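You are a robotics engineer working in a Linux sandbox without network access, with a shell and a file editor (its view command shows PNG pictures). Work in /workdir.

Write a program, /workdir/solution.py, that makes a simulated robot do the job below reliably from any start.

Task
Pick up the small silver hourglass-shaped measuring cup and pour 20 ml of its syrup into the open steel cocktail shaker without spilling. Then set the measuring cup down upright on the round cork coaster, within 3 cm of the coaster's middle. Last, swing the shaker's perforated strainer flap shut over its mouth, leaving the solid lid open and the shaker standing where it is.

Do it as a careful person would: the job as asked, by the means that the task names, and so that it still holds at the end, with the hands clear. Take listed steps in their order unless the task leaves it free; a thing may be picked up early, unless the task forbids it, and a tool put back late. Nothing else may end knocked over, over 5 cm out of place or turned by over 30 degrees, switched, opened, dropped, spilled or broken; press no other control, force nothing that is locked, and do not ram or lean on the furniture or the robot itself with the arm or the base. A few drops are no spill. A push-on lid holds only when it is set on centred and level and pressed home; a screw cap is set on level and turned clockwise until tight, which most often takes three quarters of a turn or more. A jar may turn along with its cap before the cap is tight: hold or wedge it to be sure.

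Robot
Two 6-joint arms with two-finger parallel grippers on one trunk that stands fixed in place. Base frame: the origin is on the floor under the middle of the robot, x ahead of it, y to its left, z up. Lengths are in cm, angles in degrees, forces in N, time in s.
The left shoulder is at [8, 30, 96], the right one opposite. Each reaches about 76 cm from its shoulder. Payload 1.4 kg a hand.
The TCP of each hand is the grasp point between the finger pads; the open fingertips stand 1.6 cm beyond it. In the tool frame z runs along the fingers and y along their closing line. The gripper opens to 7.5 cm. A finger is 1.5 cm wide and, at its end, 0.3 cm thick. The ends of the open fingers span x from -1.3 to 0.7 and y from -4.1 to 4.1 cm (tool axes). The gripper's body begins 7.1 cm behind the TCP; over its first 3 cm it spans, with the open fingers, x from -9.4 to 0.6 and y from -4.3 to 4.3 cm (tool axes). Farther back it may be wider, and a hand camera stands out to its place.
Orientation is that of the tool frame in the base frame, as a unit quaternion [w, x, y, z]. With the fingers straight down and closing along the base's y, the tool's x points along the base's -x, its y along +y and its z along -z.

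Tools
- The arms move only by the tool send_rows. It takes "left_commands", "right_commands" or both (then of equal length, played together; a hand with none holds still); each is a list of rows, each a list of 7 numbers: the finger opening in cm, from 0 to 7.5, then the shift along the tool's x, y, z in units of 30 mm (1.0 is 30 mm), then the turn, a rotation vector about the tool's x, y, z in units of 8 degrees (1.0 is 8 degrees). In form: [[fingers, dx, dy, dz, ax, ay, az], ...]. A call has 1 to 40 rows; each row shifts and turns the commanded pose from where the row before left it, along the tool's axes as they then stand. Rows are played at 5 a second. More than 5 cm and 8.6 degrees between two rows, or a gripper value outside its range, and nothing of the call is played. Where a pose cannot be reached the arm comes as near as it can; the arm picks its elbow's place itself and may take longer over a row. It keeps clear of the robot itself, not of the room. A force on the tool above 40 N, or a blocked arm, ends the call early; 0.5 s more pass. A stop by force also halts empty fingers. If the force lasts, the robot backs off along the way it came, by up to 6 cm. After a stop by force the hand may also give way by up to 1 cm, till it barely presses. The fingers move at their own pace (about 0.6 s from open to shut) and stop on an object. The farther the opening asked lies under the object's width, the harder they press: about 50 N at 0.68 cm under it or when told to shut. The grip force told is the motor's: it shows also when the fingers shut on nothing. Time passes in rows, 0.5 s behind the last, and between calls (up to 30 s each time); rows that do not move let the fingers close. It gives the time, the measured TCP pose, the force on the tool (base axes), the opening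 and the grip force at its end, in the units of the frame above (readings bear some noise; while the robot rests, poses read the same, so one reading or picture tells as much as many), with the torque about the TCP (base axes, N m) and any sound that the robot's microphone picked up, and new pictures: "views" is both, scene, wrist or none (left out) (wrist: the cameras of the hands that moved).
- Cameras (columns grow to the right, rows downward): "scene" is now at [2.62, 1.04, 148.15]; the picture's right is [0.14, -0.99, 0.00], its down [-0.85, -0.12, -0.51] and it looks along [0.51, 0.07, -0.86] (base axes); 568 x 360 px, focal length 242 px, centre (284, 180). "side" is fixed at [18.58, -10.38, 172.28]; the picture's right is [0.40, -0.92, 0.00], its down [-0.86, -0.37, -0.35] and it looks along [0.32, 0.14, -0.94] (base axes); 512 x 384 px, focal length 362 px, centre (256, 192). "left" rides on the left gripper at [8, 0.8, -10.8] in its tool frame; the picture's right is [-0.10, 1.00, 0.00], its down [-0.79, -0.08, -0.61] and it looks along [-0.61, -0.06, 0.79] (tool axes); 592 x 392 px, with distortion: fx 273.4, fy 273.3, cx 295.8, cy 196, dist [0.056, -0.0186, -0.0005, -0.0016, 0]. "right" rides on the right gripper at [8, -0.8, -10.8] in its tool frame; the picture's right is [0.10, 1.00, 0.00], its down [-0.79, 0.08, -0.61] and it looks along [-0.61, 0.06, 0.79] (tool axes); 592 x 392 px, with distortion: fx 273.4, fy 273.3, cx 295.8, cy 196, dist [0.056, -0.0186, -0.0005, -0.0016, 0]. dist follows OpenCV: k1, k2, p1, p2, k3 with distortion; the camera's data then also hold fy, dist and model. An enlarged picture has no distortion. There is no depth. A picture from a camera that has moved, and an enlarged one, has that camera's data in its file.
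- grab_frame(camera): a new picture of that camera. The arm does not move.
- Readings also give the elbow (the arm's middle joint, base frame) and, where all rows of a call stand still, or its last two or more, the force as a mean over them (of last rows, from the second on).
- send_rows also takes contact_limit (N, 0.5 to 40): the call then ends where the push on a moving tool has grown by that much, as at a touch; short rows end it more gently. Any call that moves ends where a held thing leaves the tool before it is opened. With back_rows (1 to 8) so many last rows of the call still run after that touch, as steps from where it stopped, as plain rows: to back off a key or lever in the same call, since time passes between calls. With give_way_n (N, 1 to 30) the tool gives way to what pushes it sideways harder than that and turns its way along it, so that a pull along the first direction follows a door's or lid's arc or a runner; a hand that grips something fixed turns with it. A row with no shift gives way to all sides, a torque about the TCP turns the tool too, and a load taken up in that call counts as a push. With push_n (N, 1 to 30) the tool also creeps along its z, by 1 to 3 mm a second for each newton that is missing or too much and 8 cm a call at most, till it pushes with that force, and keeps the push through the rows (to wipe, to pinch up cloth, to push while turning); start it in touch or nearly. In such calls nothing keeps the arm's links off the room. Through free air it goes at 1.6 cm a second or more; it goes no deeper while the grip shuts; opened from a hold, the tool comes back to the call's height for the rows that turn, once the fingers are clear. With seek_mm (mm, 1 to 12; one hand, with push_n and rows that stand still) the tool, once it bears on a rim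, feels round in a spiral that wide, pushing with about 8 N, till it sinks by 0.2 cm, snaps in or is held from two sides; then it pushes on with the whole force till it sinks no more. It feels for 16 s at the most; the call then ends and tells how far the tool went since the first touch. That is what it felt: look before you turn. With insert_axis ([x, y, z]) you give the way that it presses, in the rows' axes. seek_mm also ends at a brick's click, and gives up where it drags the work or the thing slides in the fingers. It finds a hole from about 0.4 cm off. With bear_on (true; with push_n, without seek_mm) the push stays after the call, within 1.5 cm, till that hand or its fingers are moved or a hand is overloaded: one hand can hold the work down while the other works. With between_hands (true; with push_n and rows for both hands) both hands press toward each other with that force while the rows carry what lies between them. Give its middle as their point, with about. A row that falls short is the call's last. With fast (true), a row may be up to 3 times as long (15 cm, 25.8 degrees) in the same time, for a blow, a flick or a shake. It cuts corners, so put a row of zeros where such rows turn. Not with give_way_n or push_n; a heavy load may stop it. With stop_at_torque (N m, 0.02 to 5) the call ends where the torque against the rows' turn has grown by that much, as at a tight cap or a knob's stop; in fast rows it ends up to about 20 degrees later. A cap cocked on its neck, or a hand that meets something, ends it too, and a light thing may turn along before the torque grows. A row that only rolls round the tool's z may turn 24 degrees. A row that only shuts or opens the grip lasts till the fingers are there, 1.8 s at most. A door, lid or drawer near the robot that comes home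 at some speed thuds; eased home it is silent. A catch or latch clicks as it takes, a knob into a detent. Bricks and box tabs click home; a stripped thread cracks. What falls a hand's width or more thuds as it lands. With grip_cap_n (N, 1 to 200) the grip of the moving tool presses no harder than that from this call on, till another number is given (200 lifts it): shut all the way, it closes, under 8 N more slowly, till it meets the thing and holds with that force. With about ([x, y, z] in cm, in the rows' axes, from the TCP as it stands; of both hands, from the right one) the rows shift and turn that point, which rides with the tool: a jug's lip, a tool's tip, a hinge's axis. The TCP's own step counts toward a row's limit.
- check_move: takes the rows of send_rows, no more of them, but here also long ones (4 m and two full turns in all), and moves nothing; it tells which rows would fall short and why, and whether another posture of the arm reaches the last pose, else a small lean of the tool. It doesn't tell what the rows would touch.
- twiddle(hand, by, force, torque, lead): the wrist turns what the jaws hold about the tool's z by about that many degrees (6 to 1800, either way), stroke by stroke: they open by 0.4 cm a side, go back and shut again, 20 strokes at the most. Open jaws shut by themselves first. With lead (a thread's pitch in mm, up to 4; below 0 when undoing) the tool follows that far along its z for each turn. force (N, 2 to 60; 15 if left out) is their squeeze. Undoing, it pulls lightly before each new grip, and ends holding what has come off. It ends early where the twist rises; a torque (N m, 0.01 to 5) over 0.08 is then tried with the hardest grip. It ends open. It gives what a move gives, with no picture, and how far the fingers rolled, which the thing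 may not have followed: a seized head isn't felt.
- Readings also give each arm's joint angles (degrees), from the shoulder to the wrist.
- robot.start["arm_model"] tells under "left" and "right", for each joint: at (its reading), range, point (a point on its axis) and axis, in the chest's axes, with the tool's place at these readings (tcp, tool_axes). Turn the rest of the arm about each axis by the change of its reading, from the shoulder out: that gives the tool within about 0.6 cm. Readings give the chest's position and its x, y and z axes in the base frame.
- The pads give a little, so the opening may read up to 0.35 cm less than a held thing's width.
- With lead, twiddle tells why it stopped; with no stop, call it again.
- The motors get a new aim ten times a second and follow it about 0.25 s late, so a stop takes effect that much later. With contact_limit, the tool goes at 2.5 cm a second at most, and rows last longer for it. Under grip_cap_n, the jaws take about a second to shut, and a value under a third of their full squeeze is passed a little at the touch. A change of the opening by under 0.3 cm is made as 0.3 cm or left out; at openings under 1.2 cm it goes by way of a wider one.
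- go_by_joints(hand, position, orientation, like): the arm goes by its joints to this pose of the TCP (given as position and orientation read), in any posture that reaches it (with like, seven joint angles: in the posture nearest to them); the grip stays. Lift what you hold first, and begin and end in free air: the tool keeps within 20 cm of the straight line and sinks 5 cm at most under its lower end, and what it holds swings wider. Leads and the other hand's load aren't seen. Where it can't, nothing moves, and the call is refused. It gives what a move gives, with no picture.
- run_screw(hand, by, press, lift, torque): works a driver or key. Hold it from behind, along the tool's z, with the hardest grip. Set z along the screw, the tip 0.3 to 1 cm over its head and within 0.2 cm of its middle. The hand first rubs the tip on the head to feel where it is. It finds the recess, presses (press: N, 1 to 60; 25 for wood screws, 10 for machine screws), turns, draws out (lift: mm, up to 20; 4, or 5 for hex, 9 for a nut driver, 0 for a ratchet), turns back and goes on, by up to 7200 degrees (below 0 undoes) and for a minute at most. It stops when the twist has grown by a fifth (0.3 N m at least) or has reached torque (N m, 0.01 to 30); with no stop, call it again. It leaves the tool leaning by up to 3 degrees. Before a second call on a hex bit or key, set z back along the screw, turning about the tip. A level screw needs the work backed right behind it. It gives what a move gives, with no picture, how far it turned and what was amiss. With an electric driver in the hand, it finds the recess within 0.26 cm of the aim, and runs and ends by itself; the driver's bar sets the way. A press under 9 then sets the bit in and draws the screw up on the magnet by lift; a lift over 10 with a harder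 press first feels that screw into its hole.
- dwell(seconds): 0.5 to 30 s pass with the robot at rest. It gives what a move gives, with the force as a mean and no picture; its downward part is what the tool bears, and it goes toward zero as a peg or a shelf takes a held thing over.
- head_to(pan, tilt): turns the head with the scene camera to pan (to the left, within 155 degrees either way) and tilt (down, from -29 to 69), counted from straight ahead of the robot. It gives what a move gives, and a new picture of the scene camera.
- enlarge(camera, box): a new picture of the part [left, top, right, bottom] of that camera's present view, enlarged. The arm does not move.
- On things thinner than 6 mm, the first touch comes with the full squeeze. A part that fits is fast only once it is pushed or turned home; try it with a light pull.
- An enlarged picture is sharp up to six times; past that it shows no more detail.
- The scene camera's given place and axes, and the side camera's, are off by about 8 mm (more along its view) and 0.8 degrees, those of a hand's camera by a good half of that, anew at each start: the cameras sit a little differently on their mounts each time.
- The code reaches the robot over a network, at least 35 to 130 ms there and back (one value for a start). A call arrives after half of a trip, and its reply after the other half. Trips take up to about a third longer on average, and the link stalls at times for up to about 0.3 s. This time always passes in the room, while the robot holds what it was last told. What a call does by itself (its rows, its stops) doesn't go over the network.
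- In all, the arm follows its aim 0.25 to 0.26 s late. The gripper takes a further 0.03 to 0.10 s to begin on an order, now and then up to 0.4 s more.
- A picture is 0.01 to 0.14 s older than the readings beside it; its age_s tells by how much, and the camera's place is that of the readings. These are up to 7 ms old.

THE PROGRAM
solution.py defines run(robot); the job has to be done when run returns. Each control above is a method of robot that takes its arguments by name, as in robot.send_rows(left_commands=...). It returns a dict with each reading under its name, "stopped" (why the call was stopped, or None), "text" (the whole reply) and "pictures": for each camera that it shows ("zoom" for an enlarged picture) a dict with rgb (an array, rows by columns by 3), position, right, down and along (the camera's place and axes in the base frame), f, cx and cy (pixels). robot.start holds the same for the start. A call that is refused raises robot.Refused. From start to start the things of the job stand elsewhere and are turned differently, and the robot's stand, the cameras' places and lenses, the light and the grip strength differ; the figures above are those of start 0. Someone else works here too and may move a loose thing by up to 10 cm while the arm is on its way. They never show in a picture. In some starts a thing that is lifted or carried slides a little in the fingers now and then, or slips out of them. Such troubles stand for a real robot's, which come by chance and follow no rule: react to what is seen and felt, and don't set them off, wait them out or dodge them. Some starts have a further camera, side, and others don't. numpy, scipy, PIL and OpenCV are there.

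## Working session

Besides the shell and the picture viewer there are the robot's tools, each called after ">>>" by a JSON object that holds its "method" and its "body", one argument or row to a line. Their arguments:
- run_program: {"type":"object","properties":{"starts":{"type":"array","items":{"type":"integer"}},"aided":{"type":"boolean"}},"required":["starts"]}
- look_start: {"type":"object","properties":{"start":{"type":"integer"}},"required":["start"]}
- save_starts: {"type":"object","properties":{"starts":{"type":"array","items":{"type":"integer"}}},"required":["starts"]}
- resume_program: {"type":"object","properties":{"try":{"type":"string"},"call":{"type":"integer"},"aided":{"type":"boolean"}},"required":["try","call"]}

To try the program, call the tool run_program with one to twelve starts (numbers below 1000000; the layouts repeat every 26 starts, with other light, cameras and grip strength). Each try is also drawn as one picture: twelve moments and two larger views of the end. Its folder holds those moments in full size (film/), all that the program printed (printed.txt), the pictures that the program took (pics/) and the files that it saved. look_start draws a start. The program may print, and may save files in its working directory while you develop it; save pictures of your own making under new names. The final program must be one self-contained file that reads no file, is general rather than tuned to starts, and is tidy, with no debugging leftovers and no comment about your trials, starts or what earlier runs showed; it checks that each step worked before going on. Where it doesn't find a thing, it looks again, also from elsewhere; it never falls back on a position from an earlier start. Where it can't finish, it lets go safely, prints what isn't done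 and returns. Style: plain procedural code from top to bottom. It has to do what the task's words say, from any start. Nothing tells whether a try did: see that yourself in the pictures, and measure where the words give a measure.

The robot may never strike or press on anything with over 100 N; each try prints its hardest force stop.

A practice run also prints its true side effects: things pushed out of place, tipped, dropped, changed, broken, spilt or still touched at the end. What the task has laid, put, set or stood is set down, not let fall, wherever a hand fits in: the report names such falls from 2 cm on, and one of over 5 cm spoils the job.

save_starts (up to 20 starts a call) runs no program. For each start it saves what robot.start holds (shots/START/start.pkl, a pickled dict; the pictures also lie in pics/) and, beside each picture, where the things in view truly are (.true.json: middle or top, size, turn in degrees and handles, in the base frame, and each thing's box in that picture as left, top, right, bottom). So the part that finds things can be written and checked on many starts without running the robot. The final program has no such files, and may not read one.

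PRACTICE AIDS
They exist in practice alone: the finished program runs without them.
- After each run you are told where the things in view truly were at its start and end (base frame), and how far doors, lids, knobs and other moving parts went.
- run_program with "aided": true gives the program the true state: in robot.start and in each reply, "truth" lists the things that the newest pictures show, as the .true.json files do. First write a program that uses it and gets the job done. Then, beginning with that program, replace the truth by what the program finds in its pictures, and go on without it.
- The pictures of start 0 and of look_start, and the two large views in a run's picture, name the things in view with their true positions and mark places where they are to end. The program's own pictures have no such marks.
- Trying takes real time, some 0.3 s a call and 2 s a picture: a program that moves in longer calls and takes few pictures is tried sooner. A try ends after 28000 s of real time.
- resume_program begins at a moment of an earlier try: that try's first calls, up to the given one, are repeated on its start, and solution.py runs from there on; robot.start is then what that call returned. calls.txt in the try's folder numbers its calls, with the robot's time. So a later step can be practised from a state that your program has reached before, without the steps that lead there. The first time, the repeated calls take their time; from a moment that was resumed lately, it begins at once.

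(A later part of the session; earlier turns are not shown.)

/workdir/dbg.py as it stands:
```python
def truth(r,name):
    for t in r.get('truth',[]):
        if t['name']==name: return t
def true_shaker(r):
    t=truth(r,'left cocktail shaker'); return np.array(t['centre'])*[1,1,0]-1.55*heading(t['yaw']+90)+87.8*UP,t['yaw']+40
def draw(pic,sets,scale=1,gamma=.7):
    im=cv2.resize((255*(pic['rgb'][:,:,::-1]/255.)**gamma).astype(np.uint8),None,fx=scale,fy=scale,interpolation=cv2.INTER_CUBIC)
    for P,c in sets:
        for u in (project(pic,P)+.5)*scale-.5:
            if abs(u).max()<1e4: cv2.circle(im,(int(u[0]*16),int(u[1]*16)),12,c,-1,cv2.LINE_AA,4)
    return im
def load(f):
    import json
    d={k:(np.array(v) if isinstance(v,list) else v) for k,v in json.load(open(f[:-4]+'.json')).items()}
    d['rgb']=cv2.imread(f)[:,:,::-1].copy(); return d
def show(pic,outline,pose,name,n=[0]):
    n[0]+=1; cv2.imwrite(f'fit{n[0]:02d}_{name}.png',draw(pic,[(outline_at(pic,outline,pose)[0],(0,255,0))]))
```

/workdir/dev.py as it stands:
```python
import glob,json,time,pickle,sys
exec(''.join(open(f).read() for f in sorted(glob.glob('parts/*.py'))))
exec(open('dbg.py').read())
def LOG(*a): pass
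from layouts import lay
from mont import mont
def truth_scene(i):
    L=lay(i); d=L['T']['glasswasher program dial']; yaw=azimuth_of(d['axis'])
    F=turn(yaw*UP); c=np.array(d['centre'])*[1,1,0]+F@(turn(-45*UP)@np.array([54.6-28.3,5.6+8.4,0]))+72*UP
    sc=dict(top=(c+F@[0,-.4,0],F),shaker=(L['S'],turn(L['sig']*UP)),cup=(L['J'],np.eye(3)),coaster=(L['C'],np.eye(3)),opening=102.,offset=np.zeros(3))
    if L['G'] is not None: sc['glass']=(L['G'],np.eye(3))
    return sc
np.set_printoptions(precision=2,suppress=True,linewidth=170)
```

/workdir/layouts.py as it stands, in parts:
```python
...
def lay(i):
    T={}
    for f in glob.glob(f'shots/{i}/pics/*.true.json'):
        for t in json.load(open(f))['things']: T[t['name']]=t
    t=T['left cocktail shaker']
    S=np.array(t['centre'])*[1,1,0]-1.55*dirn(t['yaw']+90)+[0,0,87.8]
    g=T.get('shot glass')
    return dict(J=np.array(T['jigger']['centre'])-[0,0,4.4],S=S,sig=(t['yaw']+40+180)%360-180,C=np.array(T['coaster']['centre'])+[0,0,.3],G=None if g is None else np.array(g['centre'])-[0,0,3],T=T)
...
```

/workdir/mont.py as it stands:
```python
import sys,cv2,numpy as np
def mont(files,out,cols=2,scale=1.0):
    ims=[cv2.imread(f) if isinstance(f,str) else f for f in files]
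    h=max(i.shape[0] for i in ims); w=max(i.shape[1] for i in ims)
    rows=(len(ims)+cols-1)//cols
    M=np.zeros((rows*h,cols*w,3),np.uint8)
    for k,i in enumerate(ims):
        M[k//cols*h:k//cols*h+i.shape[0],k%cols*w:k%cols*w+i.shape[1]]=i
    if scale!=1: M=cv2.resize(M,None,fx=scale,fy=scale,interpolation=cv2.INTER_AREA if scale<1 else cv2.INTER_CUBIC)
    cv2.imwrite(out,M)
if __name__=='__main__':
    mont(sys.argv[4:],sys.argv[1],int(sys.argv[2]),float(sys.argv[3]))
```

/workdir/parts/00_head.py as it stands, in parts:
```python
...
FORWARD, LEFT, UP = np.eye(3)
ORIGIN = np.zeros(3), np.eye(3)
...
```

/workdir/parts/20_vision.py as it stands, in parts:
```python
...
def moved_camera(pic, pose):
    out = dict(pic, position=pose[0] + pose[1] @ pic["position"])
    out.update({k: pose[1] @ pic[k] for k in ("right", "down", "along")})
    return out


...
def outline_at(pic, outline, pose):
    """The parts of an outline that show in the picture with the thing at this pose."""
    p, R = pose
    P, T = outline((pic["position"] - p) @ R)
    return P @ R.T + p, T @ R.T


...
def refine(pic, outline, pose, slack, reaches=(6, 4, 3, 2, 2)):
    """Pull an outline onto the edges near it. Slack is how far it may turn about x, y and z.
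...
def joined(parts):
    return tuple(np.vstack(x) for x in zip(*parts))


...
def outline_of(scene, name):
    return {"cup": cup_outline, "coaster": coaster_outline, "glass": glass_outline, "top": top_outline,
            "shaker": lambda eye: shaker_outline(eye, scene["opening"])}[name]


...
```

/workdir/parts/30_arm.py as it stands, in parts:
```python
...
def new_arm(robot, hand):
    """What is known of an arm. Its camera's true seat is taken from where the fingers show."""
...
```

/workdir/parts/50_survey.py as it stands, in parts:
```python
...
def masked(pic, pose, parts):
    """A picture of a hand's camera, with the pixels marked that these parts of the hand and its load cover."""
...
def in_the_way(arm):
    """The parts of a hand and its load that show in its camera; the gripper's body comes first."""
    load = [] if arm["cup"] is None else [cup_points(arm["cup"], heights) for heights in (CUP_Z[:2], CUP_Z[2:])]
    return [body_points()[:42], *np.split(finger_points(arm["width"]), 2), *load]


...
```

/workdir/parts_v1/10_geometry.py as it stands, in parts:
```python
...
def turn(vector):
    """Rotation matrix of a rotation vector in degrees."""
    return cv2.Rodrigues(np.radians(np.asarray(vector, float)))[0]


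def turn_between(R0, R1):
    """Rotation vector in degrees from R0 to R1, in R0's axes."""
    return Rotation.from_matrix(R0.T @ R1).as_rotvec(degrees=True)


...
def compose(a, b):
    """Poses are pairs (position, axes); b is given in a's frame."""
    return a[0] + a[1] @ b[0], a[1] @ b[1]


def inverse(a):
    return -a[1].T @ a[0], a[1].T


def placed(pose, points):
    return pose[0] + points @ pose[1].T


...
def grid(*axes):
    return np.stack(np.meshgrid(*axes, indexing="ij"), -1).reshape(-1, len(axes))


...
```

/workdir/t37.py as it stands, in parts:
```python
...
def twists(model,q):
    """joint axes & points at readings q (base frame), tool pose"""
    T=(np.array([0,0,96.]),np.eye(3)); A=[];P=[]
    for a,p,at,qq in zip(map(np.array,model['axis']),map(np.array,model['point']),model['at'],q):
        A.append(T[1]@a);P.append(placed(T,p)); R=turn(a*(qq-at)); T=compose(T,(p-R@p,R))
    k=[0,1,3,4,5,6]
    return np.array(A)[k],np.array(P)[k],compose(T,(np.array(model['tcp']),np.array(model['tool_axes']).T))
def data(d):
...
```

```bash
cd /workdir; export OMP_NUM_THREADS=1; cat layouts.py; python3 -c "
from dev import *
for i in range(26):
    L=lay(i); print(i,'J',L['J'][:2],'S',L['S'][:2],'C',L['C'][:2],'G',None if L['G'] is None else L['G'][:2])
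"; ls runs/025_start5/pics | head -20
```

```text
import json,numpy as np,glob
def dirn(a): return np.array([np.cos(np.radians(a)),np.sin(np.radians(a)),0])
def lay(i):
    T={}
    for f in glob.glob(f'shots/{i}/pics/*.true.json'):
        for t in json.load(open(f))['things']: T[t['name']]=t
    t=T['left cocktail shaker']
    S=np.array(t['centre'])*[1,1,0]-1.55*dirn(t['yaw']+90)+[0,0,87.8]
    g=T.get('shot glass')
    return dict(J=np.array(T['jigger']['centre'])-[0,0,4.4],S=S,sig=(t['yaw']+40+180)%360-180,C=np.array(T['coaster']['centre'])+[0,0,.3],G=None if g is None else np.array(g['centre'])-[0,0,3],T=T)
if __name__=='__main__':
    for i in range(40):
        L=lay(i); b=L['T'].get('glasswasher start button'); d=L['T'].get('glasswasher program dial')
        print(i,'J',L['J'][:2].round(),'S',L['S'][:2].round(),'sig',L['sig'],'C',L['C'][:2].round(),'G',None if L['G'] is None else L['G'][:2].round(),'dial',d and np.round(d['centre'][:2]))
0 J [35.4  2. ] S [66.28 12.37] C [ 60.  -13.6] G [56.5 21.7]
1 J [35.4 13.3] S [71.97  2.2 ] C [51.7 -6.6] G [55.9 22.3]
2 J [33.4 -5.1] S [65.16 -2.76] C [45.1  2. ] G [53.1 25.1]
3 J [36.1 -0.4] S [57.4  5.4] C [ 59.1 -15.3] G [51.9 23.6]
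4 J [46.3  3. ] S [65.    8.82] C [56.1 -9.6] G [50.6 27.6]
5 J [34.   0.9] S [44.1  14.87] C [ 54.2 -11.2] G [51.8 23.5]
6 J [45.7 26.5] S [63.58 -8.88] C [37.  -3.8] G [70.3 14.1]
7 J [30.4 -1.6] S [45.9   1.62] C [ 52.8 -15.6] G [50.6 22.3]
8 J [35.1  5.2] S [70.63  5.35] C [ 56.3 -13.7] G [64.6 29.3]
9 J [42.1 -4.7] S [63.05  9.58] C [ 62.7 -11. ] G [57.  21.2]
10 J [42.1 11.1] S [60.77 16.76] C [36.3 -4.2] G [50.3 27.9]
11 J [46.3  1.6] S [67.84  8.65] C [67.3 -7.9] G [61.8 26.4]
12 J [40.5  4.6] S [54.75 11.46] C [ 52.  -15.8] G [51.  27.2]
13 J [41.2 11. ] S [69.5   1.53] C [42.1 -2.1] G [53.7 25.4]
14 J [39.2  1.6] S [63.03  8.78] C [55.1  0.1] G [58.1 29.8]
15 J [43.5  9.8] S [64.62 12.03] C [66.9 -7.4] G [58.2 22.8]
16 J [37.1  3.9] S [75.05 11.85] C [64.1  3.7] G [58.8 30.5]
17 J [51.7 15.1] S [58.88  5.92] C [ 50.4 -12.4] G [62.1 33.8]
18 J [27.9  3.5] S [45.06 -4.12] C [ 57.4 -17. ] G [47.5 19.2]
19 J [38.1 12.4] S [56.9  13.64] C [ 58.5 -16.2] G [60.4 24.9]
20 J [42.3 15.4] S [71.86  9.83] C [50.7 -4.5] G [58.9 19.3]
21 J [32.4  2. ] S [46.15  2.72] C [ 54.3 -23.1] G [54.1 18.7]
22 J [40.2  6.9] S [51.47 -1.46] C [ 54.1 -15.5] G [51.  27.2]
23 J [46.   1.3] S [72.24  7.95] C [ 52.9 -11.2] G [61.3 16.9]
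24 J [40.4 -2.5] S [70.08 -3.8 ] C [ 59.3 -17.2] G [59.   5.1]
25 J [49.3 24.4] S [57.26 15.04] C [63.4 -7.2] G [60.2 31.9]
000_left.json
000_left.png
000_right.json
000_right.png
000_scene.json
000_scene.png
000_side.json
000_side.png
004_scene.json
004_scene.png
005_scene.json
005_scene.png
006_zoom.json
006_zoom.png
007_zoom.json
007_zoom.png
008_zoom.json
008_zoom.png
009_zoom.json
009_zoom.png
```

```bash
cd /workdir; export OMP_NUM_THREADS=1; cat > t46.py <<'E'
from t37 import *
from scipy.optimize import least_squares
import glob
for d in sorted(glob.glob('runs/025_*')):
    s=int(d.split('start')[1]); st=pickle.load(open('shots/%d/start.pkl'%s,'rb'))
    L=open(d+'/log.txt').read().split('\n')
    for k,hand in enumerate(('left','right')):
        m=st['arm_model'][hand]
        l=[l for l in L if ' rows '+hand[0] in l][0]; q=np.array(re.search(r'q \[(.*?)\]',l).group(1).split(),float)
        pic,pose,prior,tr,t=pickle.load(gzip.open(d+'/calibrate%02d.pkl.gz'%(k+1)))
        def fk(q,dq): return twists(m,np.array(q)+np.insert(dq,2,0))[2]
        want=compose(inverse(pose),fk(q,np.zeros(6)))
        def res(dq):
            a=fk(q,dq); return np.r_[(a[0]-want[0]),turn_between(a[1],want[1])]
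        def res2(dq):
            a=fk(q,dq); h=fk(m['at'],dq)[0]-fk(m['at'],0*dq)[0]; return np.r_[h,turn_between(a[1],want[1])]
        dq=least_squares(res,np.zeros(6)).x; dq2=least_squares(res2,np.zeros(6)).x
        a,b=fk(m['at'],dq),fk(m['at'],np.zeros(6))
        print(s,hand[0],'dq',dq.round(1),'home',(a[0]-b[0]).round(1),turn_between(np.eye(3),a[1]@b[1].T).round(1),'| null',dq2.round(1),res(dq2)[:3].round(1))
E
python3 t46.py; python3 mont.py v/a.png 2 1.0 runs/025_start8/fit02_calibrate.jpg runs/025_start8/fit26_sight.jpg runs/025_start5/fit01_calibrate.jpg runs/025_start5/fit02_calibrate.jpg
```

```text
0 l dq [-0.5  3.1 -3.3  2.8 -2.5  0.6] home [ 0.2 -0.5 -0.4] [-2.5  2.7  1.2] | null [-1.3  3.  -3.9  4.1 -2.7 -0.3] [-0.2  0.2  0.3]
0 r dq [-1.8  1.7 -1.5  2.3 -1.1 -1.5] home [-0.4 -0.8 -0.2] [ 1.1  2.4 -0.3] | null [-0.4  1.5 -2.   2.1 -0.7  0.1] [0.3 0.5 0.3]
16 l dq [ 5.   1.6 -1.8 -2.7  0.1  3.1] home [ 1.8 -3.3 -0.4] [-0.1 -2.9 -1.9] | null [-0.4  0.2 -0.3  0.3 -1.6 -3. ] [-1.7  1.6 -0.4]
16 r dq [-6.8 -0.1 -0.8 -1.  -2.3 -6. ] home [ 0.6 -3.8  0.3] [ 2.1 -2.1 -0.7] | null [-0.1 -5.2  6.7 -7.2  0.2  1.2] [-0.5  3.  -1.7]
18 l dq [ 0.4  5.5 -6.4  3.9 -0.8 -1.8] home [ 1.1 -0.3 -0.6] [-0.8  3.  -2.2] | null [-0.1  3.1 -4.   4.2 -0.9 -2.4] [-1.1 -0.3 -0.2]
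18 r dq [-2.   0.3 -0.  -0.4 -3.9  3.2] home [ 0.2  0.2 -0.1] [ 3.9 -0.1 -5.3] | null [-2.3  0.   0.1 -0.1 -4.   2.9] [-0.2 -0.  -0. ]
2 l dq [ 0.4  2.5 -1.6  3.1 -1.  -0.8] home [-0.8 -0.5 -0.6] [-1.   4.  -1.1] | null [-0.4  4.2 -5.5  5.8 -1.2 -1.6] [0.6 0.6 1.2]
2 r dq [-0.7  0.2 -0.9  2.5  0.5  1.7] home [-0.6 -0.4  0.4] [-0.5  1.8 -2.4] | null [ 0.   1.3 -1.7  1.8  0.7  2.5] [0.6 0.  0. ]
23 l dq [-4.6  3.1 -3.1  1.6 -1.1 -4.4] home [ 0.5  2.8 -0.5] [-1.2  1.5  0.3] | null [ 0.  -1.   1.3 -1.4  0.2  0.9] [-0.6 -2.3 -0.6]
23 r dq [ 3.1 -2.8  1.4 -1.2  1.3  1. ] home [0.  1.5 1. ] [-1.2 -2.6  2.1] | null [ 0.5 -1.1  1.5 -1.5  0.5 -1.8] [ 0.1 -1.1 -0.6]
24 l dq [-1.3 -1.9  0.5  1.5  0.8 -3.6] home [-0.7  1.   0.7] [ 0.8  0.1 -2.3] | null [ 1.2 -1.2  1.2 -1.3  1.5 -0.9] [ 0.8 -0.6 -0.5]
24 r dq [ 0.2  1.9 -1.7  3.2 -0.8 -0.4] home [-0.7  0.3 -0.2] [0.8 3.4 0.6] | null [-0.3  3.5 -4.6  4.8 -0.9 -1. ] [ 0.6 -0.5  0.8]
5 l dq [-4.6  9.2 -8.1  3.8 -2.3  0.1] home [ 1.4  2.1 -2.2] [-2.5  4.8  4.7] | null [-1.2  2.7 -3.5  3.6 -1.4  3.9] [-1.7 -2.4  0.3]
5 r dq [ 2.1 -2.2  1.5 -2.5  0.9  6.4] home [0.5 1.4 0.6] [-0.7 -3.2 -4.3] | null [-0.4 -1.7  2.3 -2.4  0.1  3.7] [-0.4 -0.8 -0.5]
8 l dq [ 1.1  3.3 -2.8  1.1  0.4 -1.5] home [ 0.6 -0.4 -0.8] [ 0.4  1.6 -2.7] | null [ 0.4  1.9 -2.4  2.6  0.2 -2.3] [-0.7  0.   0.3]
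8 r dq [ 1.8 10.2 -6.4  5.4 -1.7 -0.1] home [-0.3  1.5 -3.1] [1.6 9.3 1.7] | null [ -0.6  10.4 -13.5  13.9  -2.   -2.9] [-0.3 -1.   3. ]
```

View /workdir/v/a.png

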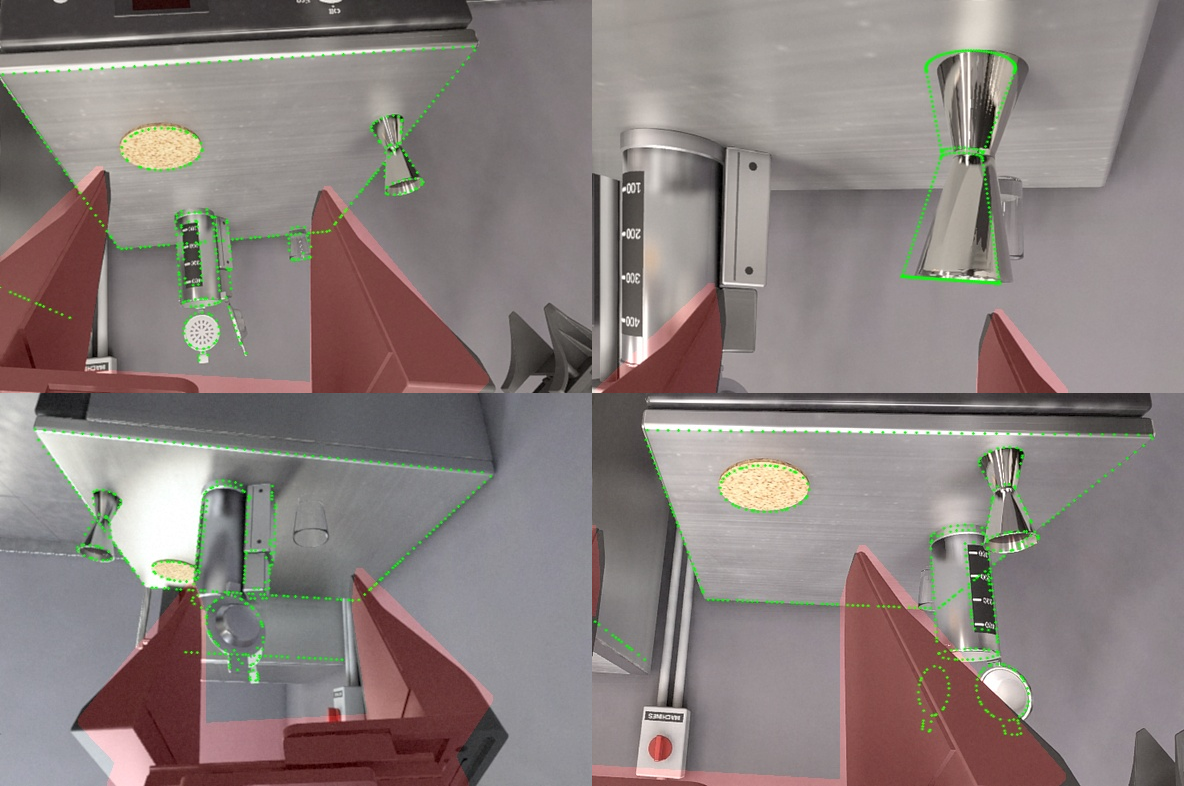

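```bash
cd /workdir; export OMP_NUM_THREADS=1; cat > t47.py <<'E'
# true tool pose from whole-scene fits in hand pictures (truth scene), start 8 right
from t37 import *
import os
from scipy.optimize import least_squares
s=8; hand='right'; sc=truth_scene(s); st=pickle.load(open('shots/%d/start.pkl'%s,'rb')); m=st['arm_model'][hand]
def fk(q,dq): return twists(m,np.array(q)+np.insert(dq,2,0))[2]
def wholefit(pic,sc,tool,guesses):
    best=[]
    for G in guesses:
        p2=moved_camera(pic,G); p2={k:v for k,v in p2.items() if k!='gradient'}
        P,T=joined([outline_at(p2,outline_of(sc,n),sc[n]) for n in ('top','shaker','cup','coaster')])
        P,T=P[(P-p2['position'])@p2['along']>5],T[(P-p2['position'])@p2['along']>5]
        pose,ql=refine(p2,lambda e:(P,T),ORIGIN,[5]*3,(25,20,12,9,6,4,3,2,2))
        best.append((compose(inverse(pose),G),ql,p2,P,pose))
    return max(best,key=lambda b:b[1])
out=[]
class R: start=st
arm=new_arm(R,hand); print('seat',arm['seat'][0],turn_between(np.eye(3),arm['seat'][1]))
items=[]
pic=moved_camera(st['pictures'][hand],compose(compose(arm['pose'],arm['seat']),inverse(arm['pose'])))
items.append(('home',masked(pic,arm['pose'],in_the_way(arm)),np.array(st['right_joint angles']),sc))
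pic=pickle.load(gzip.open('runs/025_start8/calibrate02.pkl.gz'))[0]
l=[l for l in open('runs/025_start8/log.txt') if ' rows r' in l][0]; items.append(('park',pic,np.array(re.search(r'q \[(.*?)\]',l).group(1).split(),float),sc))
for d in ['runs/024_start8']:
    for name,qual,q,pose,true,n in data(d)[hand]:
        pic,pose,prior,tr,t=pickle.load(gzip.open(d+'/sight%02d.pkl.gz'%n))
        s2=dict(sc,cup=(np.array(tr['jigger']['centre'])-4.4*UP,np.eye(3)))
        items.append(('%s%d'%(name,n),pic,q,s2))
ims=[]
for name,pic,q,s2 in items[:12]:
    t0=fk(q,np.zeros(6))
    gs=[compose(fk(q,np.array(dq)*k),inverse(t0)) for dq in ([1.8,10.2,-6.4,5.4,-1.7,-.1],[-.6,10.4,-13.5,13.9,-2,-2.9],[.6,10.3,-10,9.6,-1.8,-1.5]) for k in (.8,1,1.2)]
    E,ql,p2,P,pose=wholefit(pic,s2,t0,gs); t1=compose(E,t0)
    dq=least_squares(lambda dq:np.r_[fk(q,dq)[0]-t1[0],turn_between(fk(q,dq)[1],t1[1])],np.zeros(6)).x
    print(name,q,'%.2f'%ql,'dp',(t1[0]-t0[0]).round(1),'dw',turn_between(np.eye(3),E[1]).round(1),'dq',dq.round(1))
    cv2.imwrite('v/w_%s.jpg'%name,draw(p2,[(placed(pose,P),(0,255,0))])); ims.append('v/w_%s.jpg'%name)
os.system('python3 mont.py v/a.png 4 0.6 '+' '.join(ims))
E
python3 t47.py
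```

```text
seat [ 0.32  0.33 -0.53] [ 0.01 -0.08 -0.09]
home [-0.3 26.3  0.  93.3 59.6 89.5 -0.4] 0.47 dp [-0.1 -0.5  0.3] dw [2.4 9.6 2. ] dq [ -1.4   9.  -12.3  13.1  -2.   -3.5]
park [-24. -17.   0. 125.  55.  59. -59.] 0.72 dp [ 0.7  1.8 -1. ] dw [4.8 8.  2.3] dq [ 3.5  9.  -5.3  4.6 -1.1  1.8]
cup24 [ 58.  41.   0. 100. -15. 122.  22.] 0.16 dp [ 0.4 -0.2 -4.1] dw [-9.7  6.2  2.5] dq [ -1.    7.6 -10.5  13.1  -2.7  -2.7]
cup25 [ 57.  43.   0. 100. -17. 119.  23.] 0.15 dp [-2.8 -0.1 -7.7] dw [-3.1  2.7  8. ] dq [  1.    8.4   4.3 -10.4  -6.   -4.2]
cup26 [ 55.  53.   0.  87. -16. 118.  21.] 0.13 dp [ 0.1 -1.1 -6.3] dw [-10.4   1.8   5.5] dq [-0.8  8.5 -4.9  2.2 -2.3 -8.3]
cup27 [ 58.  43.   0. 104. -14. 124.  22.] 0.16 dp [ 1.  -0.1 -3.2] dw [-11.1   6.7   1.7] dq [ -1.3   8.6 -14.9  17.7  -1.7  -3. ]
cup28 [ 53.  54.   0.  86. -18. 117.  18.] 0.13 dp [-2.8  0.1 -6.6] dw [-5.7  3.2  3.2] dq [ 2.2  7.  -0.6 -0.4 -0.4 -1.3]
cup29 [ 51.  65.   0.  70. -15. 115.  16.] 0.19 dp [ 0.4 -1.4 -6. ] dw [-6.2  3.9  5.1] dq [-2.1  7.3 -4.6  2.6 -5.5 -5.1]
shaker45 [38. 46.  0. 61.  2. 95. 52.] 0.22 dp [ 2.   0.4 -4.6] dw [-8.4 11.4  4.2] dq [ -1.9  24.7 -47.2  36.4  -5.6  -2.5]
shaker46 [ 36.  54.   0.  48.  -5. 104.  52.] 0.20 dp [ -0.9   3.5 -11.4] dw [-8.2 11.4  7.5] dq [  1.2  16.3 -18.   15.5  -6.1  -1.4]
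shaker48 [ 42.  36.   0.  60.  10. 110.  80.] 0.26 dp [-1.7 -1.1 -8.9] dw [-10.9   4.2   8. ] dq [-1.5 -1.7 14.6 -5.  -7.1 -8.7]
shaker49 [31. 47.  0. 63. -9. 99. 77.] 0.14 dp [-0.4  3.4 -7.7] dw [-8.4  6.   3.5] dq [ 2.6 10.  -9.7  8.5  0.1 -4.1]
```

View /workdir/v/a.png

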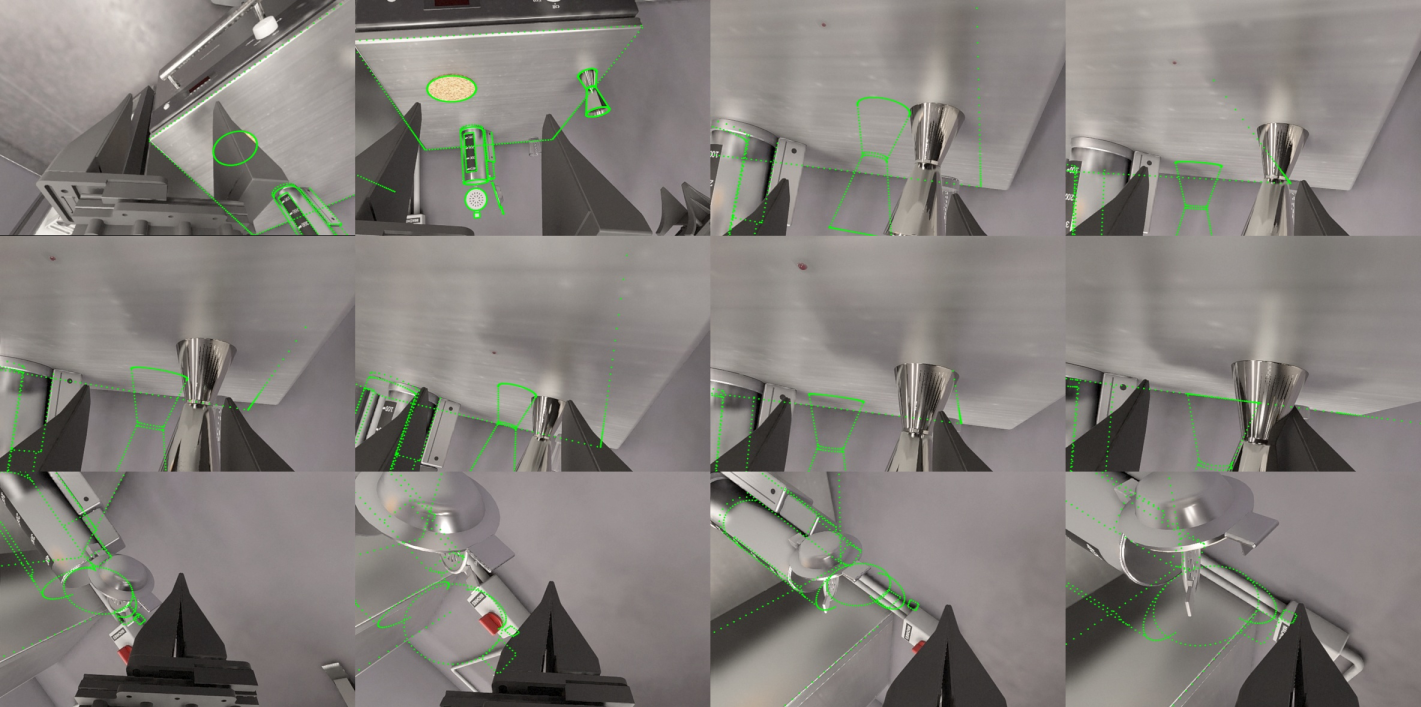

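```bash
cd /workdir; export OMP_NUM_THREADS=1; cat > t48.py <<'E'
exec(open('t47.py').read().split("items=[]")[0])
ims=[];rows=[]
for name,qual,q,pose,true,n in data('runs/024_start8')[hand]:
    pic,pose,prior,tr,t=pickle.load(gzip.open('runs/024_start8/sight%02d.pkl.gz'%n))
    s2=dict(sc,cup=(np.array(tr['jigger']['centre'])-4.4*UP,np.eye(3)))
    t0=fk(q,np.zeros(6)); X=pose[0]
    gs=[]
    for w in grid([-12,-6,0],[0,5,10],[-4,0,4]):
        R=turn(w); gs.append((true[0]-R@pose[0],R))
    E,ql,p2,P,pose2=wholefit(pic,s2,t0,gs); t1=compose(E,t0)
    dq=least_squares(lambda dq:np.r_[fk(q,dq)[0]-t1[0],turn_between(fk(q,dq)[1],t1[1])],np.zeros(6)).x
    print(name,n,'%.2f'%qual,q,'%.2f'%ql,'dp',(t1[0]-t0[0]).round(1),'dw',turn_between(np.eye(3),E[1]).round(1),'tool',turn_between(t0[1],t1[1]).round(1),'dq',dq.round(1))
    cv2.imwrite('v/w_%s.jpg'%n,draw(p2,[(placed(pose2,P),(0,255,0))])); ims.append('v/w_%s.jpg'%n)
os.system('python3 mont.py v/a.png 4 0.6 '+' '.join(ims[:16]))
E
python3 t48.py
```

```text
seat [ 0.32  0.33 -0.53] [ 0.01 -0.08 -0.09]
cup 24 0.52 [ 58.  41.   0. 100. -15. 122.  22.] 0.15 dp [ 4.3  4.6 -0.8] dw [-11.1   5.   -7.6] tool [11.   8.3 -3.8] dq [  0.2  23.7 -50.5  41.7   6.7   5.1]
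cup 25 0.41 [ 57.  43.   0. 100. -17. 119.  23.] 0.19 dp [5.6 1.8 0.6] dw [-11.   10.5   4.6] tool [ 0.  13.9 -7.6] dq [ -5.4  14.2 -38.3  36.8  -8.8  -5.7]
cup 26 0.59 [ 55.  53.   0.  87. -16. 118.  21.] 0.20 dp [3.4 1.2 0.9] dw [-4.6  2.3  0.1] tool [ 1.9  3.7 -3. ] dq [ -2.1   6.4 -18.6  16.2  -1.2  -2.2]
cup 27 0.46 [ 58.  43.   0. 104. -14. 124.  22.] 0.23 dp [-0.7 -1.3  0.5] dw [-4.3  1.1  0.9] tool [ 1.2  2.4 -3.7] dq [ 0.1 -2.2  0.8  4.7  0.4 -1.9]
cup 28 0.46 [ 53.  54.   0.  86. -18. 117.  18.] 0.17 dp [-0.4 -0.4  1.4] dw [-4.4  1.9 -3.9] tool [ 5.2  3.2 -1.1] dq [ 1.1 -0.8 -5.6 12.1  4.8  2.3]
cup 29 0.15 [ 51.  65.   0.  70. -15. 115.  16.] 0.18 dp [-0.6 -2.1  0.7] dw [-12.1  11.3   2.1] tool [ 1.8 15.  -7. ] dq [ -1.5   1.2 -15.4  30.1  -3.4  -1.6]
shaker 45 0.31 [38. 46.  0. 61.  2. 95. 52.] 0.55 dp [ 2.4 -2.2 -4.7] dw [-6.9 10.6  3.3] tool [ 7.8 10.5 -1.2] dq [ -4.3  13.9 -25.2  23.9  -7.1  -2.7]
shaker 46 0.43 [ 36.  54.   0.  48.  -5. 104.  52.] 0.31 dp [ 3.3 -1.5 -6.1] dw [-8.3 12.3  2.9] tool [ 9.5 11.1 -3.4] dq [ -3.9  18.5 -34.2  29.8  -6.5  -1.7]
shaker 48 0.33 [ 42.  36.   0.  60.  10. 110.  80.] 0.46 dp [ 3.6 -1.9 -5.7] dw [-7.1  9.6  1.1] tool [11.   3.4 -3.3] dq [ -4.7  12.  -18.   17.5  -5.6  -1.6]
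shaker 49 0.29 [31. 47.  0. 63. -9. 99. 77.] 0.22 dp [ 3.3 -1.8 -6.1] dw [-5.6 11.3  2. ] tool [11.7  4.9 -1.3] dq [ -3.9  14.  -23.4  22.   -5.8  -1.2]
shaker 51 0.38 [ 43.  33.   0.  70.  -1. 111.  79.] 0.42 dp [ 4.  -1.9 -5.6] dw [-7.1  9.7  1. ] tool [11.1  3.5 -3.1] dq [ -5.   10.  -14.8  16.4  -6.   -1. ]
shaker 52 0.38 [27. 49.  0. 60. -8. 85. 74.] 0.33 dp [ 2.7 -1.6 -5.8] dw [-5.2  9.   0.6] tool [9.8 3.3 0.3] dq [ -2.7  11.6 -17.6  16.5  -2.9  -1.7]
shaker 54 0.38 [37. 33.  0. 67.  6. 96. 76.] 0.45 dp [ 1.6 -1.6 -5.1] dw [-7.6  7.5  3.3] tool [ 9.3  5.1 -3.5] dq [-3.3  6.4 -8.3 12.1 -5.5 -4.1]
shaker 55 0.28 [26. 52.  0. 56. -1. 85. 73.] 0.36 dp [ 1.9 -1.7 -5.5] dw [-5.4  8.6  1.1] tool [ 9.5  3.7 -0.5] dq [ -2.5  11.8 -18.6  17.1  -2.9  -2.6]
shaker 57 0.59 [22. 37.  0. 85. -8. 68. 65.] 0.54 dp [ 1.2 -1.5 -4.1] dw [-3.7  9.6  1.3] tool [8.2 5.3 3.5] dq [ -2.4   7.5 -10.7  14.3  -3.2  -2. ]
shaker 58 0.57 [25. 48.  0. 65. -7. 86. 74.] 0.37 dp [ 2.  -1.4 -5.3] dw [-5.6  8.8  1.6] tool [ 9.7  4.  -1. ] dq [ -2.4  10.6 -16.8  16.8  -3.2  -3. ]
```

View /workdir/v/a.png

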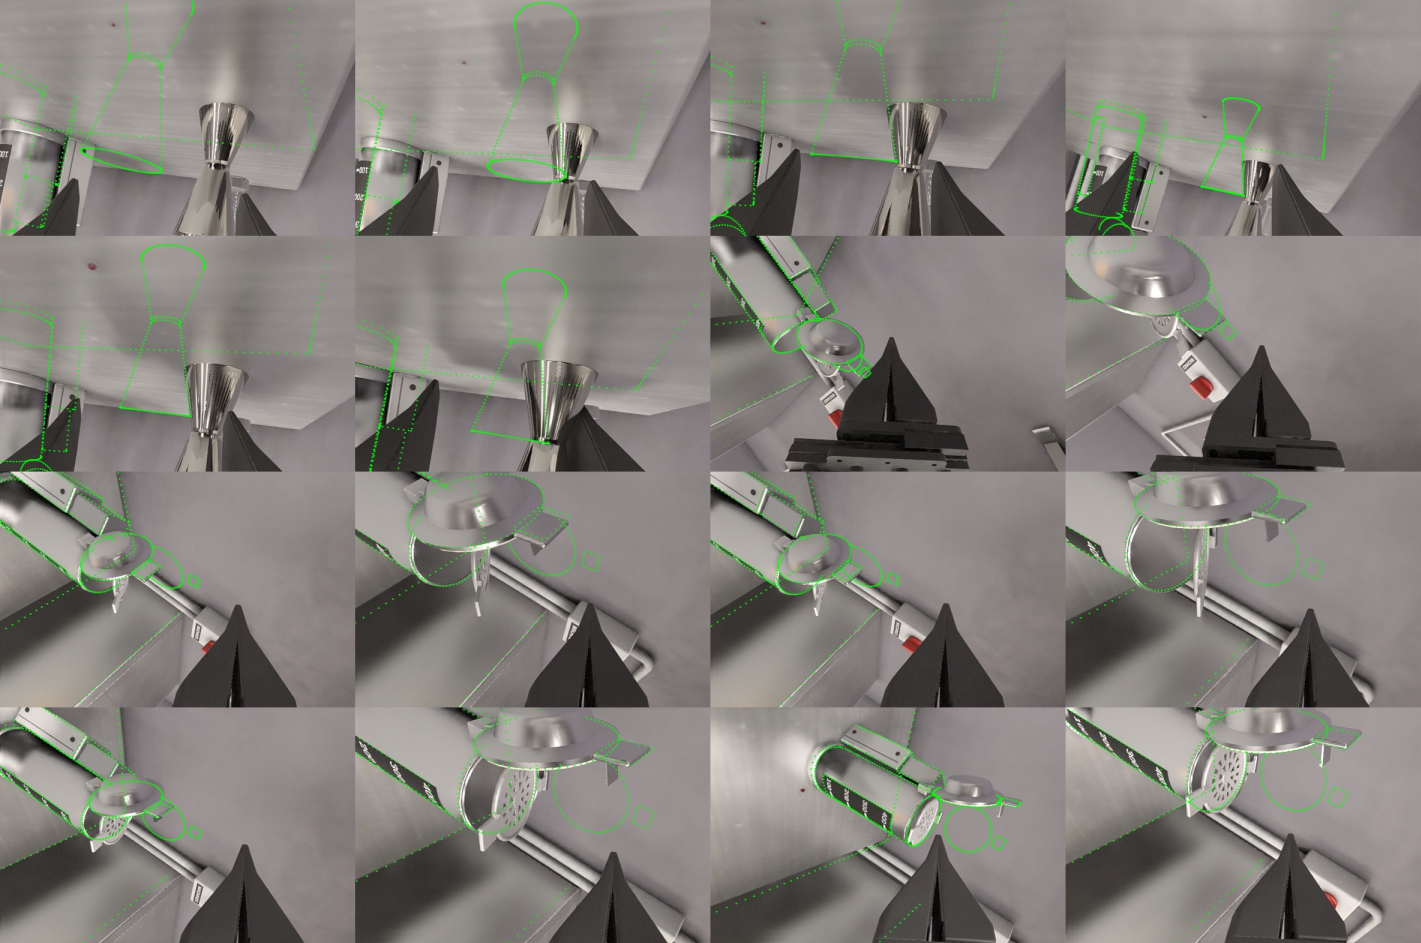

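```bash
cd /workdir; cat > t49.py <<'E'
import glob,re,numpy as np
np.set_printoptions(precision=1,suppress=True)
A=[]
for d in sorted(glob.glob('runs/025_*')):
    off=np.zeros(3); first=True; out=[]
    for l in open(d+'/log.txt'):
        if ' rows ' in l: hand=l.split()[2]
        if ' route ' in l and '96.]' in l and ('35.' in l): first=True
        if ' sight ' in l:
            by=np.array(re.search(r'\[(.*?)\]',l).group(1).split(),float); q=float(re.search(r'\] ([\d.]+) lean',l).group(1)); name=l.split()[2]
            if q>(.45 if name=='cup' else .3):
                if first and off.any(): A.append((by,by+off,by+off/2)); out.append(f'{hand}{name[0]} {by} {by+off}')
                off+=by; first=False
    print(d,*out,sep=' | ')
print(np.sqrt((np.array(A)**2).mean(0)))
E
python3 t49.py; grep -v " rows \| survey \|true cup" runs/025_start16/log.txt | cut -c1-170 | head -90
```

```text
runs/025_start0 | lc [ 0.5 -0.7 -0.7] [ 0.5  0.9 -0.7] | rc [-1.   1.   0.7] [-1.   1.5  0.2] | ls [ 0.5 -1.4 -0.1] [-0.1 -0.2  0. ]
runs/025_start16 | lc [-0.3  0.9 -1.1] [-1.8  1.9 -0.1] | lc [-0.2  0.3 -0.3] [-1.6  1.7 -0.1] | rc [ 0.5 -2.1  1.8] [-1.1  0.9  1.9] | lc [-1.1  0.1 -2.2] [-1.8  1.9 -0.1] | ls [-0.7 -0.2 -0. ] [-2.3  1.8 -0.1]
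runs/025_start18 | rc [-0.4  0.8  0.5] [ 0.1 -0.4  1. ]
runs/025_start2 | lc [ 0.6 -0.4 -0.8] [ 1.2  0.5 -0.7] | rc [0.1 1.1 0.7] [0.4 0.4 0.3] | ls [ 0.4 -2.7  0.2] [ 0.6 -1.7  0.4] | ls [-0.4  1.3 -0.2] [ 0.3 -0.4  0.2] | ls [ 0.1 -0.4 -0.2] [ 0.4 -0.8 -0.1] | ls [-0.   0.1  0. ] [ 0.4 -0.8 -0.1] | ls [0.  0.1 0. ] [ 0.4 -0.7 -0. ] | ls [-0. -0. -0.] [ 0.4 -0.7 -0. ] | ls [0. 0. 0.] [ 0.4 -0.7 -0. ] | ls [-0.1  0.1  0.1] [ 0.3 -0.7  0.1] | ls [ 0.1 -0.  -0.1] [ 0.4 -0.7 -0. ]
runs/025_start23 | lc [-0.1 -0.5 -0.5] [-0.7 -1.4 -0.1] | rc [-0.5 -0.5  0.3] [-0.7 -1.4  0.7] | ls [ 0.7 -0.4 -0.4] [ 0.1 -1.3  0.4]
runs/025_start24 | rc [-0.9  2.7 -0.7] [-0.3  1.5 -0.1] | rs [ 0.2 -0.7  0.3] [0.1 0.3 0. ]
runs/025_start5 | lc [-0.7 -0.1 -1.1] [-1.7 -1.7 -0.8] | lc [-0.6  1.3 -0. ] [-1.2 -0.6 -0.6] | rs [ 0.1 -2.   0.9] [-1.5 -1.9  0.5]
runs/025_start8
[[0.5 1.1 0.7]
 [1.  1.2 0.5]
 [0.7 1.  0.6]]
7 calibrate left [-1.65  0.2  -2.54] [ 1.71 -1.58  0.38] 0.61 lean [ 1.54 -0.19] #1
7 calibrate right [-0.14 -5.64 -1.31] [ 0.55 -2.99  1.73] 0.62 lean [ 4.68 -1.8 ] #2
7 level 7.83 0.66 0.77 lean [0.37 0.64] #3
7 level 7.83 0.67 0.75 lean [0.41 0.8 ] #4
7 level 7.84 0.68 0.74 lean [0.42 0.89] #5
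7 content 24.85 {}
7 edge 0.82 [43.01 14.49 72.  ]
7 carry right 0.63 4 2.20 90 90
7 route 1.00 3 [38.52 -6.55 82.9 ] z[ 0.    0.87 -0.5 ]
22 sight cup [-1.76  1.16  0.62] 0.73 lean [0.3 0.3] #6
32 sight cup [ 0.13 -0.16  0.17] 0.67 lean [ 0.1  -0.39] #7
35 sight cup [0.11 0.06 0.22] 0.72 lean [-0.02 -0.57] #8
44 grip [5.26 0.09 2.38] z[-0.86  0.01 -0.5 ] 0.61 lean [-0.27 -0.28] #9
46 grip [5.32 0.06 2.34] z[-0.86  0.01 -0.5 ] 0.65 lean [-0.86 -0.55] #10
52 grip [5.34 0.05 2.25] z[-0.87  0.02 -0.49] 0.67 lean [-0.05  0.52] #11
55 grip [5.37 0.01 2.18] z[-0.89  0.02 -0.46] 0.67 lean [0.3  1.45] #12
65 pressed [1.82 1.53 1.16 0.84 0.86 0.87 0.81 0.85 0.83]
71 route 1.00 1 [ 30. -35.  96.] z[ 0.44  0.37 -0.82]
76 waist left 0.61 -60
76 route 0.66 3 [36.61 23.38 80.51] z[ 0.47 -0.81 -0.34]
81 sight cup [-0.29  0.88 -1.07] 0.58 lean [ 0.98 -2.29] #13
89 sight cup [ 0.32 -0.31 -0.06] 0.63 lean [-1.25  0.04] #14
92 sight cup [ 0.08 -0.27  0.34] 0.63 lean [ 0.66 -0.8 ] #15
103 grip [2.48 0.12 0.72] z[-0.94 -0.02 -0.34] 0.53 lean [ 0.31 -1.51] #16
103 route 0.57 3 [63.39  3.42 87.36] z[ 0.91 -0.25 -0.34]
110 grip [2.53 0.2  0.91] z[-0.99 -0.   -0.12] 0.23 lean [13.94 -3.17] #17
110 TROUBLE the cup has shifted in the fingers and doesn't show
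110 edge 1.21 [46.63 20.72 72.22]
110 route 1.00 3 [46.82 20.42 81.79] z[ 0.6  -0.72 -0.36]
118 grip [2.94 0.11 0.76] z[-0.95  0.   -0.32] 0.20 lean [ 3.38 -1.55] #18
130 pressed [1.78 1.52 1.17 1.11 1.08 1.06 1.03 0.99]
136 route 0.95 3 [30. 35. 96.] z[ 0.44 -0.37 -0.82]
140 level 7.83 1.42 0.76 lean [0.28 0.37] #19
140 level 7.83 1.41 0.81 lean [0.41 0.55] #20
140 level 7.83 1.43 0.79 lean [0.48 0.63] #21
140 content 24.85 {'keep': np.float64(4.852934729188636)}
140 waist left 0.58 -50
140 route 0.99 3 [42.01 26.48 79.72] z[ 0.6  -0.72 -0.34]
146 sight cup [-0.24  0.34 -0.32] 0.69 lean [-1.27  1.24] #22
154 sight cup [ 0.08 -0.   -0.01] 0.66 lean [-1.09  0.72] #23
157 sight cup [ 0.37 -0.57  0.4 ] 0.53 lean [-0.68  1.51] #24
168 grip [ 2.91  0.01 -0.11] z[-0.97  0.01 -0.25] 0.60 lean [ 3.76 -2.29] #25
168 route 0.54 3 [63.78  3.32 86.22] z[ 0.93 -0.26 -0.25]
174 grip [ 2.96  0.05 -0.23] z[-0.97 -0.01 -0.25] 0.73 lean [ 1.3  -2.24] #26
174 sight shaker [-1.02  0.82  0.02] 0.58 lean [-1.53 -0.5 ] #27
174 pour 0.57 [-5.12 90.   15.   14.   13.   12.   12.   13.   13.  ]
174 route 0.31 3 [73.49  8.48 97.05] z[ 0.97 -0.08 -0.22]
183 grip [ 2.9   0.07 -0.16] z[-0.97 -0.01 -0.25] 0.72 lean [-0.75 -1.17] #28
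186 grip [ 2.92  0.09 -0.12] z[-0.97 -0.02 -0.25] 0.61 lean [ 0.78 15.77] #29
186 sight shaker [ 0.62  0.8  -0.1 ] 0.52 lean [-1.65 -1.64] #30
190 tilt 18.00 18.05
195 grip [ 2.89  0.04 -0.1 ] z[-0.96 -0.01 -0.27] 0.61 lean [ 1.59 35.43] #31
195 sight shaker [ 0.06  0.13 -0.04] 0.52 lean [-2.58 -2.33] #32
197 tilt 40 39.81
201 grip [ 2.85  0.08 -0.1 ] z[-0.96 -0.01 -0.27] 0.59 lean [ 3.57 48.44] #33
201 sight shaker [ 0.03  0.12 -0.07] 0.38 lean [-2.83 -3.41] #34
206 tilt 61.27 61.35
208 grip [ 2.86  0.06 -0.11] z[-0.96 -0.01 -0.27] 0.65 lean [ 3.34 51.37] #35
208 sight shaker [-0.06 -0.01 -0.03] 0.39 lean [-2.85 -3.6 ] #36
210 tilt 67.77 67.77
216 grip [ 2.86  0.04 -0.13] z[-0.96 -0.01 -0.27] 0.67 lean [ 3.43 51.96] #37
216 tilt 69.27 69.15
221 edge 1.50 [46.46 22.34 72.07]
221 route 0.45 4 [46.95 21.84 81.79] z[ 0.62 -0.74 -0.27]
230 grip [ 2.63  0.09 -0.02] z[-0.99 -0.   -0.16] 0.65 lean [ 5.8  -4.55] #38
242 pressed [ 1.66  1.4   1.05  0.73  0.51  0.16  0.02 -0.02 -0.03]
249 route 0.92 3 [30. 35. 96.] z[ 0.44 -0.37 -0.82]
253 level 5.20 1.20 0.75 lean [0.38 0.41] #39
253 level 5.21 1.18 0.76 lean [0.46 0.58] #40
253 level 5.21 1.20 0.78 lean [0.42 0.71] #41
253 content 5.21 {'keep': np.float64(4.852934729188636), 'aim': np.float64(4.852934729188636)}
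253 carry right 1.14 8 2.20 50 50
253 route 1.00 3 [41.18 16.89 82.97] z[ 0.56  0.66 -0.5 ]
261 sight cup [ 0.47 -2.07  1.8 ] 0.71 lean [ 0.4  -2.34] #42
272 sight cup [0.06 0.28 0.14] 0.65 lean [ 0.51 -2.07] #43
275 sight cup [0.38 0.58 0.1 ] 0.74 lean [ 0.81 -2.02] #44
286 grip [5.48 0.02 2.32] z[-0.87  0.01 -0.5 ] 0.72 lean [ 0.81 -1.39] #45
289 grip [ 5.57 -0.02  2.2 ] z[-0.89  0.01 -0.46] 0.74 lean [2.5  0.25] #46
292 grip [ 5.54 -0.03  2.23] z[-0.88  0.01 -0.47] 0.71 lean [ 1.34 -1.97] #47
296 grip [ 7.23 -0.25  3.34] z[-0.87  0.03 -0.49] 0.70 lean [-0.36 -2.11] #48
296 TROUBLE the cup slides in the fingers
310 pressed [1.8  1.8  1.85 1.98 2.08 1.79 1.78]
316 route 1.00 1 [ 30. -35.  96.] z[ 0.44  0.37 -0.82]
320 carry left 0.67 5 2.20 -10 -10
320 route 1.00 3 [46.32 14.83 85.01] z[ 0.85 -0.15 -0.5 ]
326 sight cup [-1.11  0.14 -2.21] 0.63 lean [-0.86 -1.03] #49
337 sight cup [ 0.08  0.17 -0.01] 0.55 lean [-0.07 -0.92] #50
340 sight cup [ 0.06 -0.11  0.05] 0.69 lean [ 1.41 -0.56] #51
349 grip [ 5.32 -0.    2.53] z[-0.85 -0.   -0.52] 0.66 lean [ 0.8  -0.46] #52
352 grip [5.33 0.   2.56] z[-0.85  0.   -0.52] 0.63 lean [ 1.55 -0.43] #53
```

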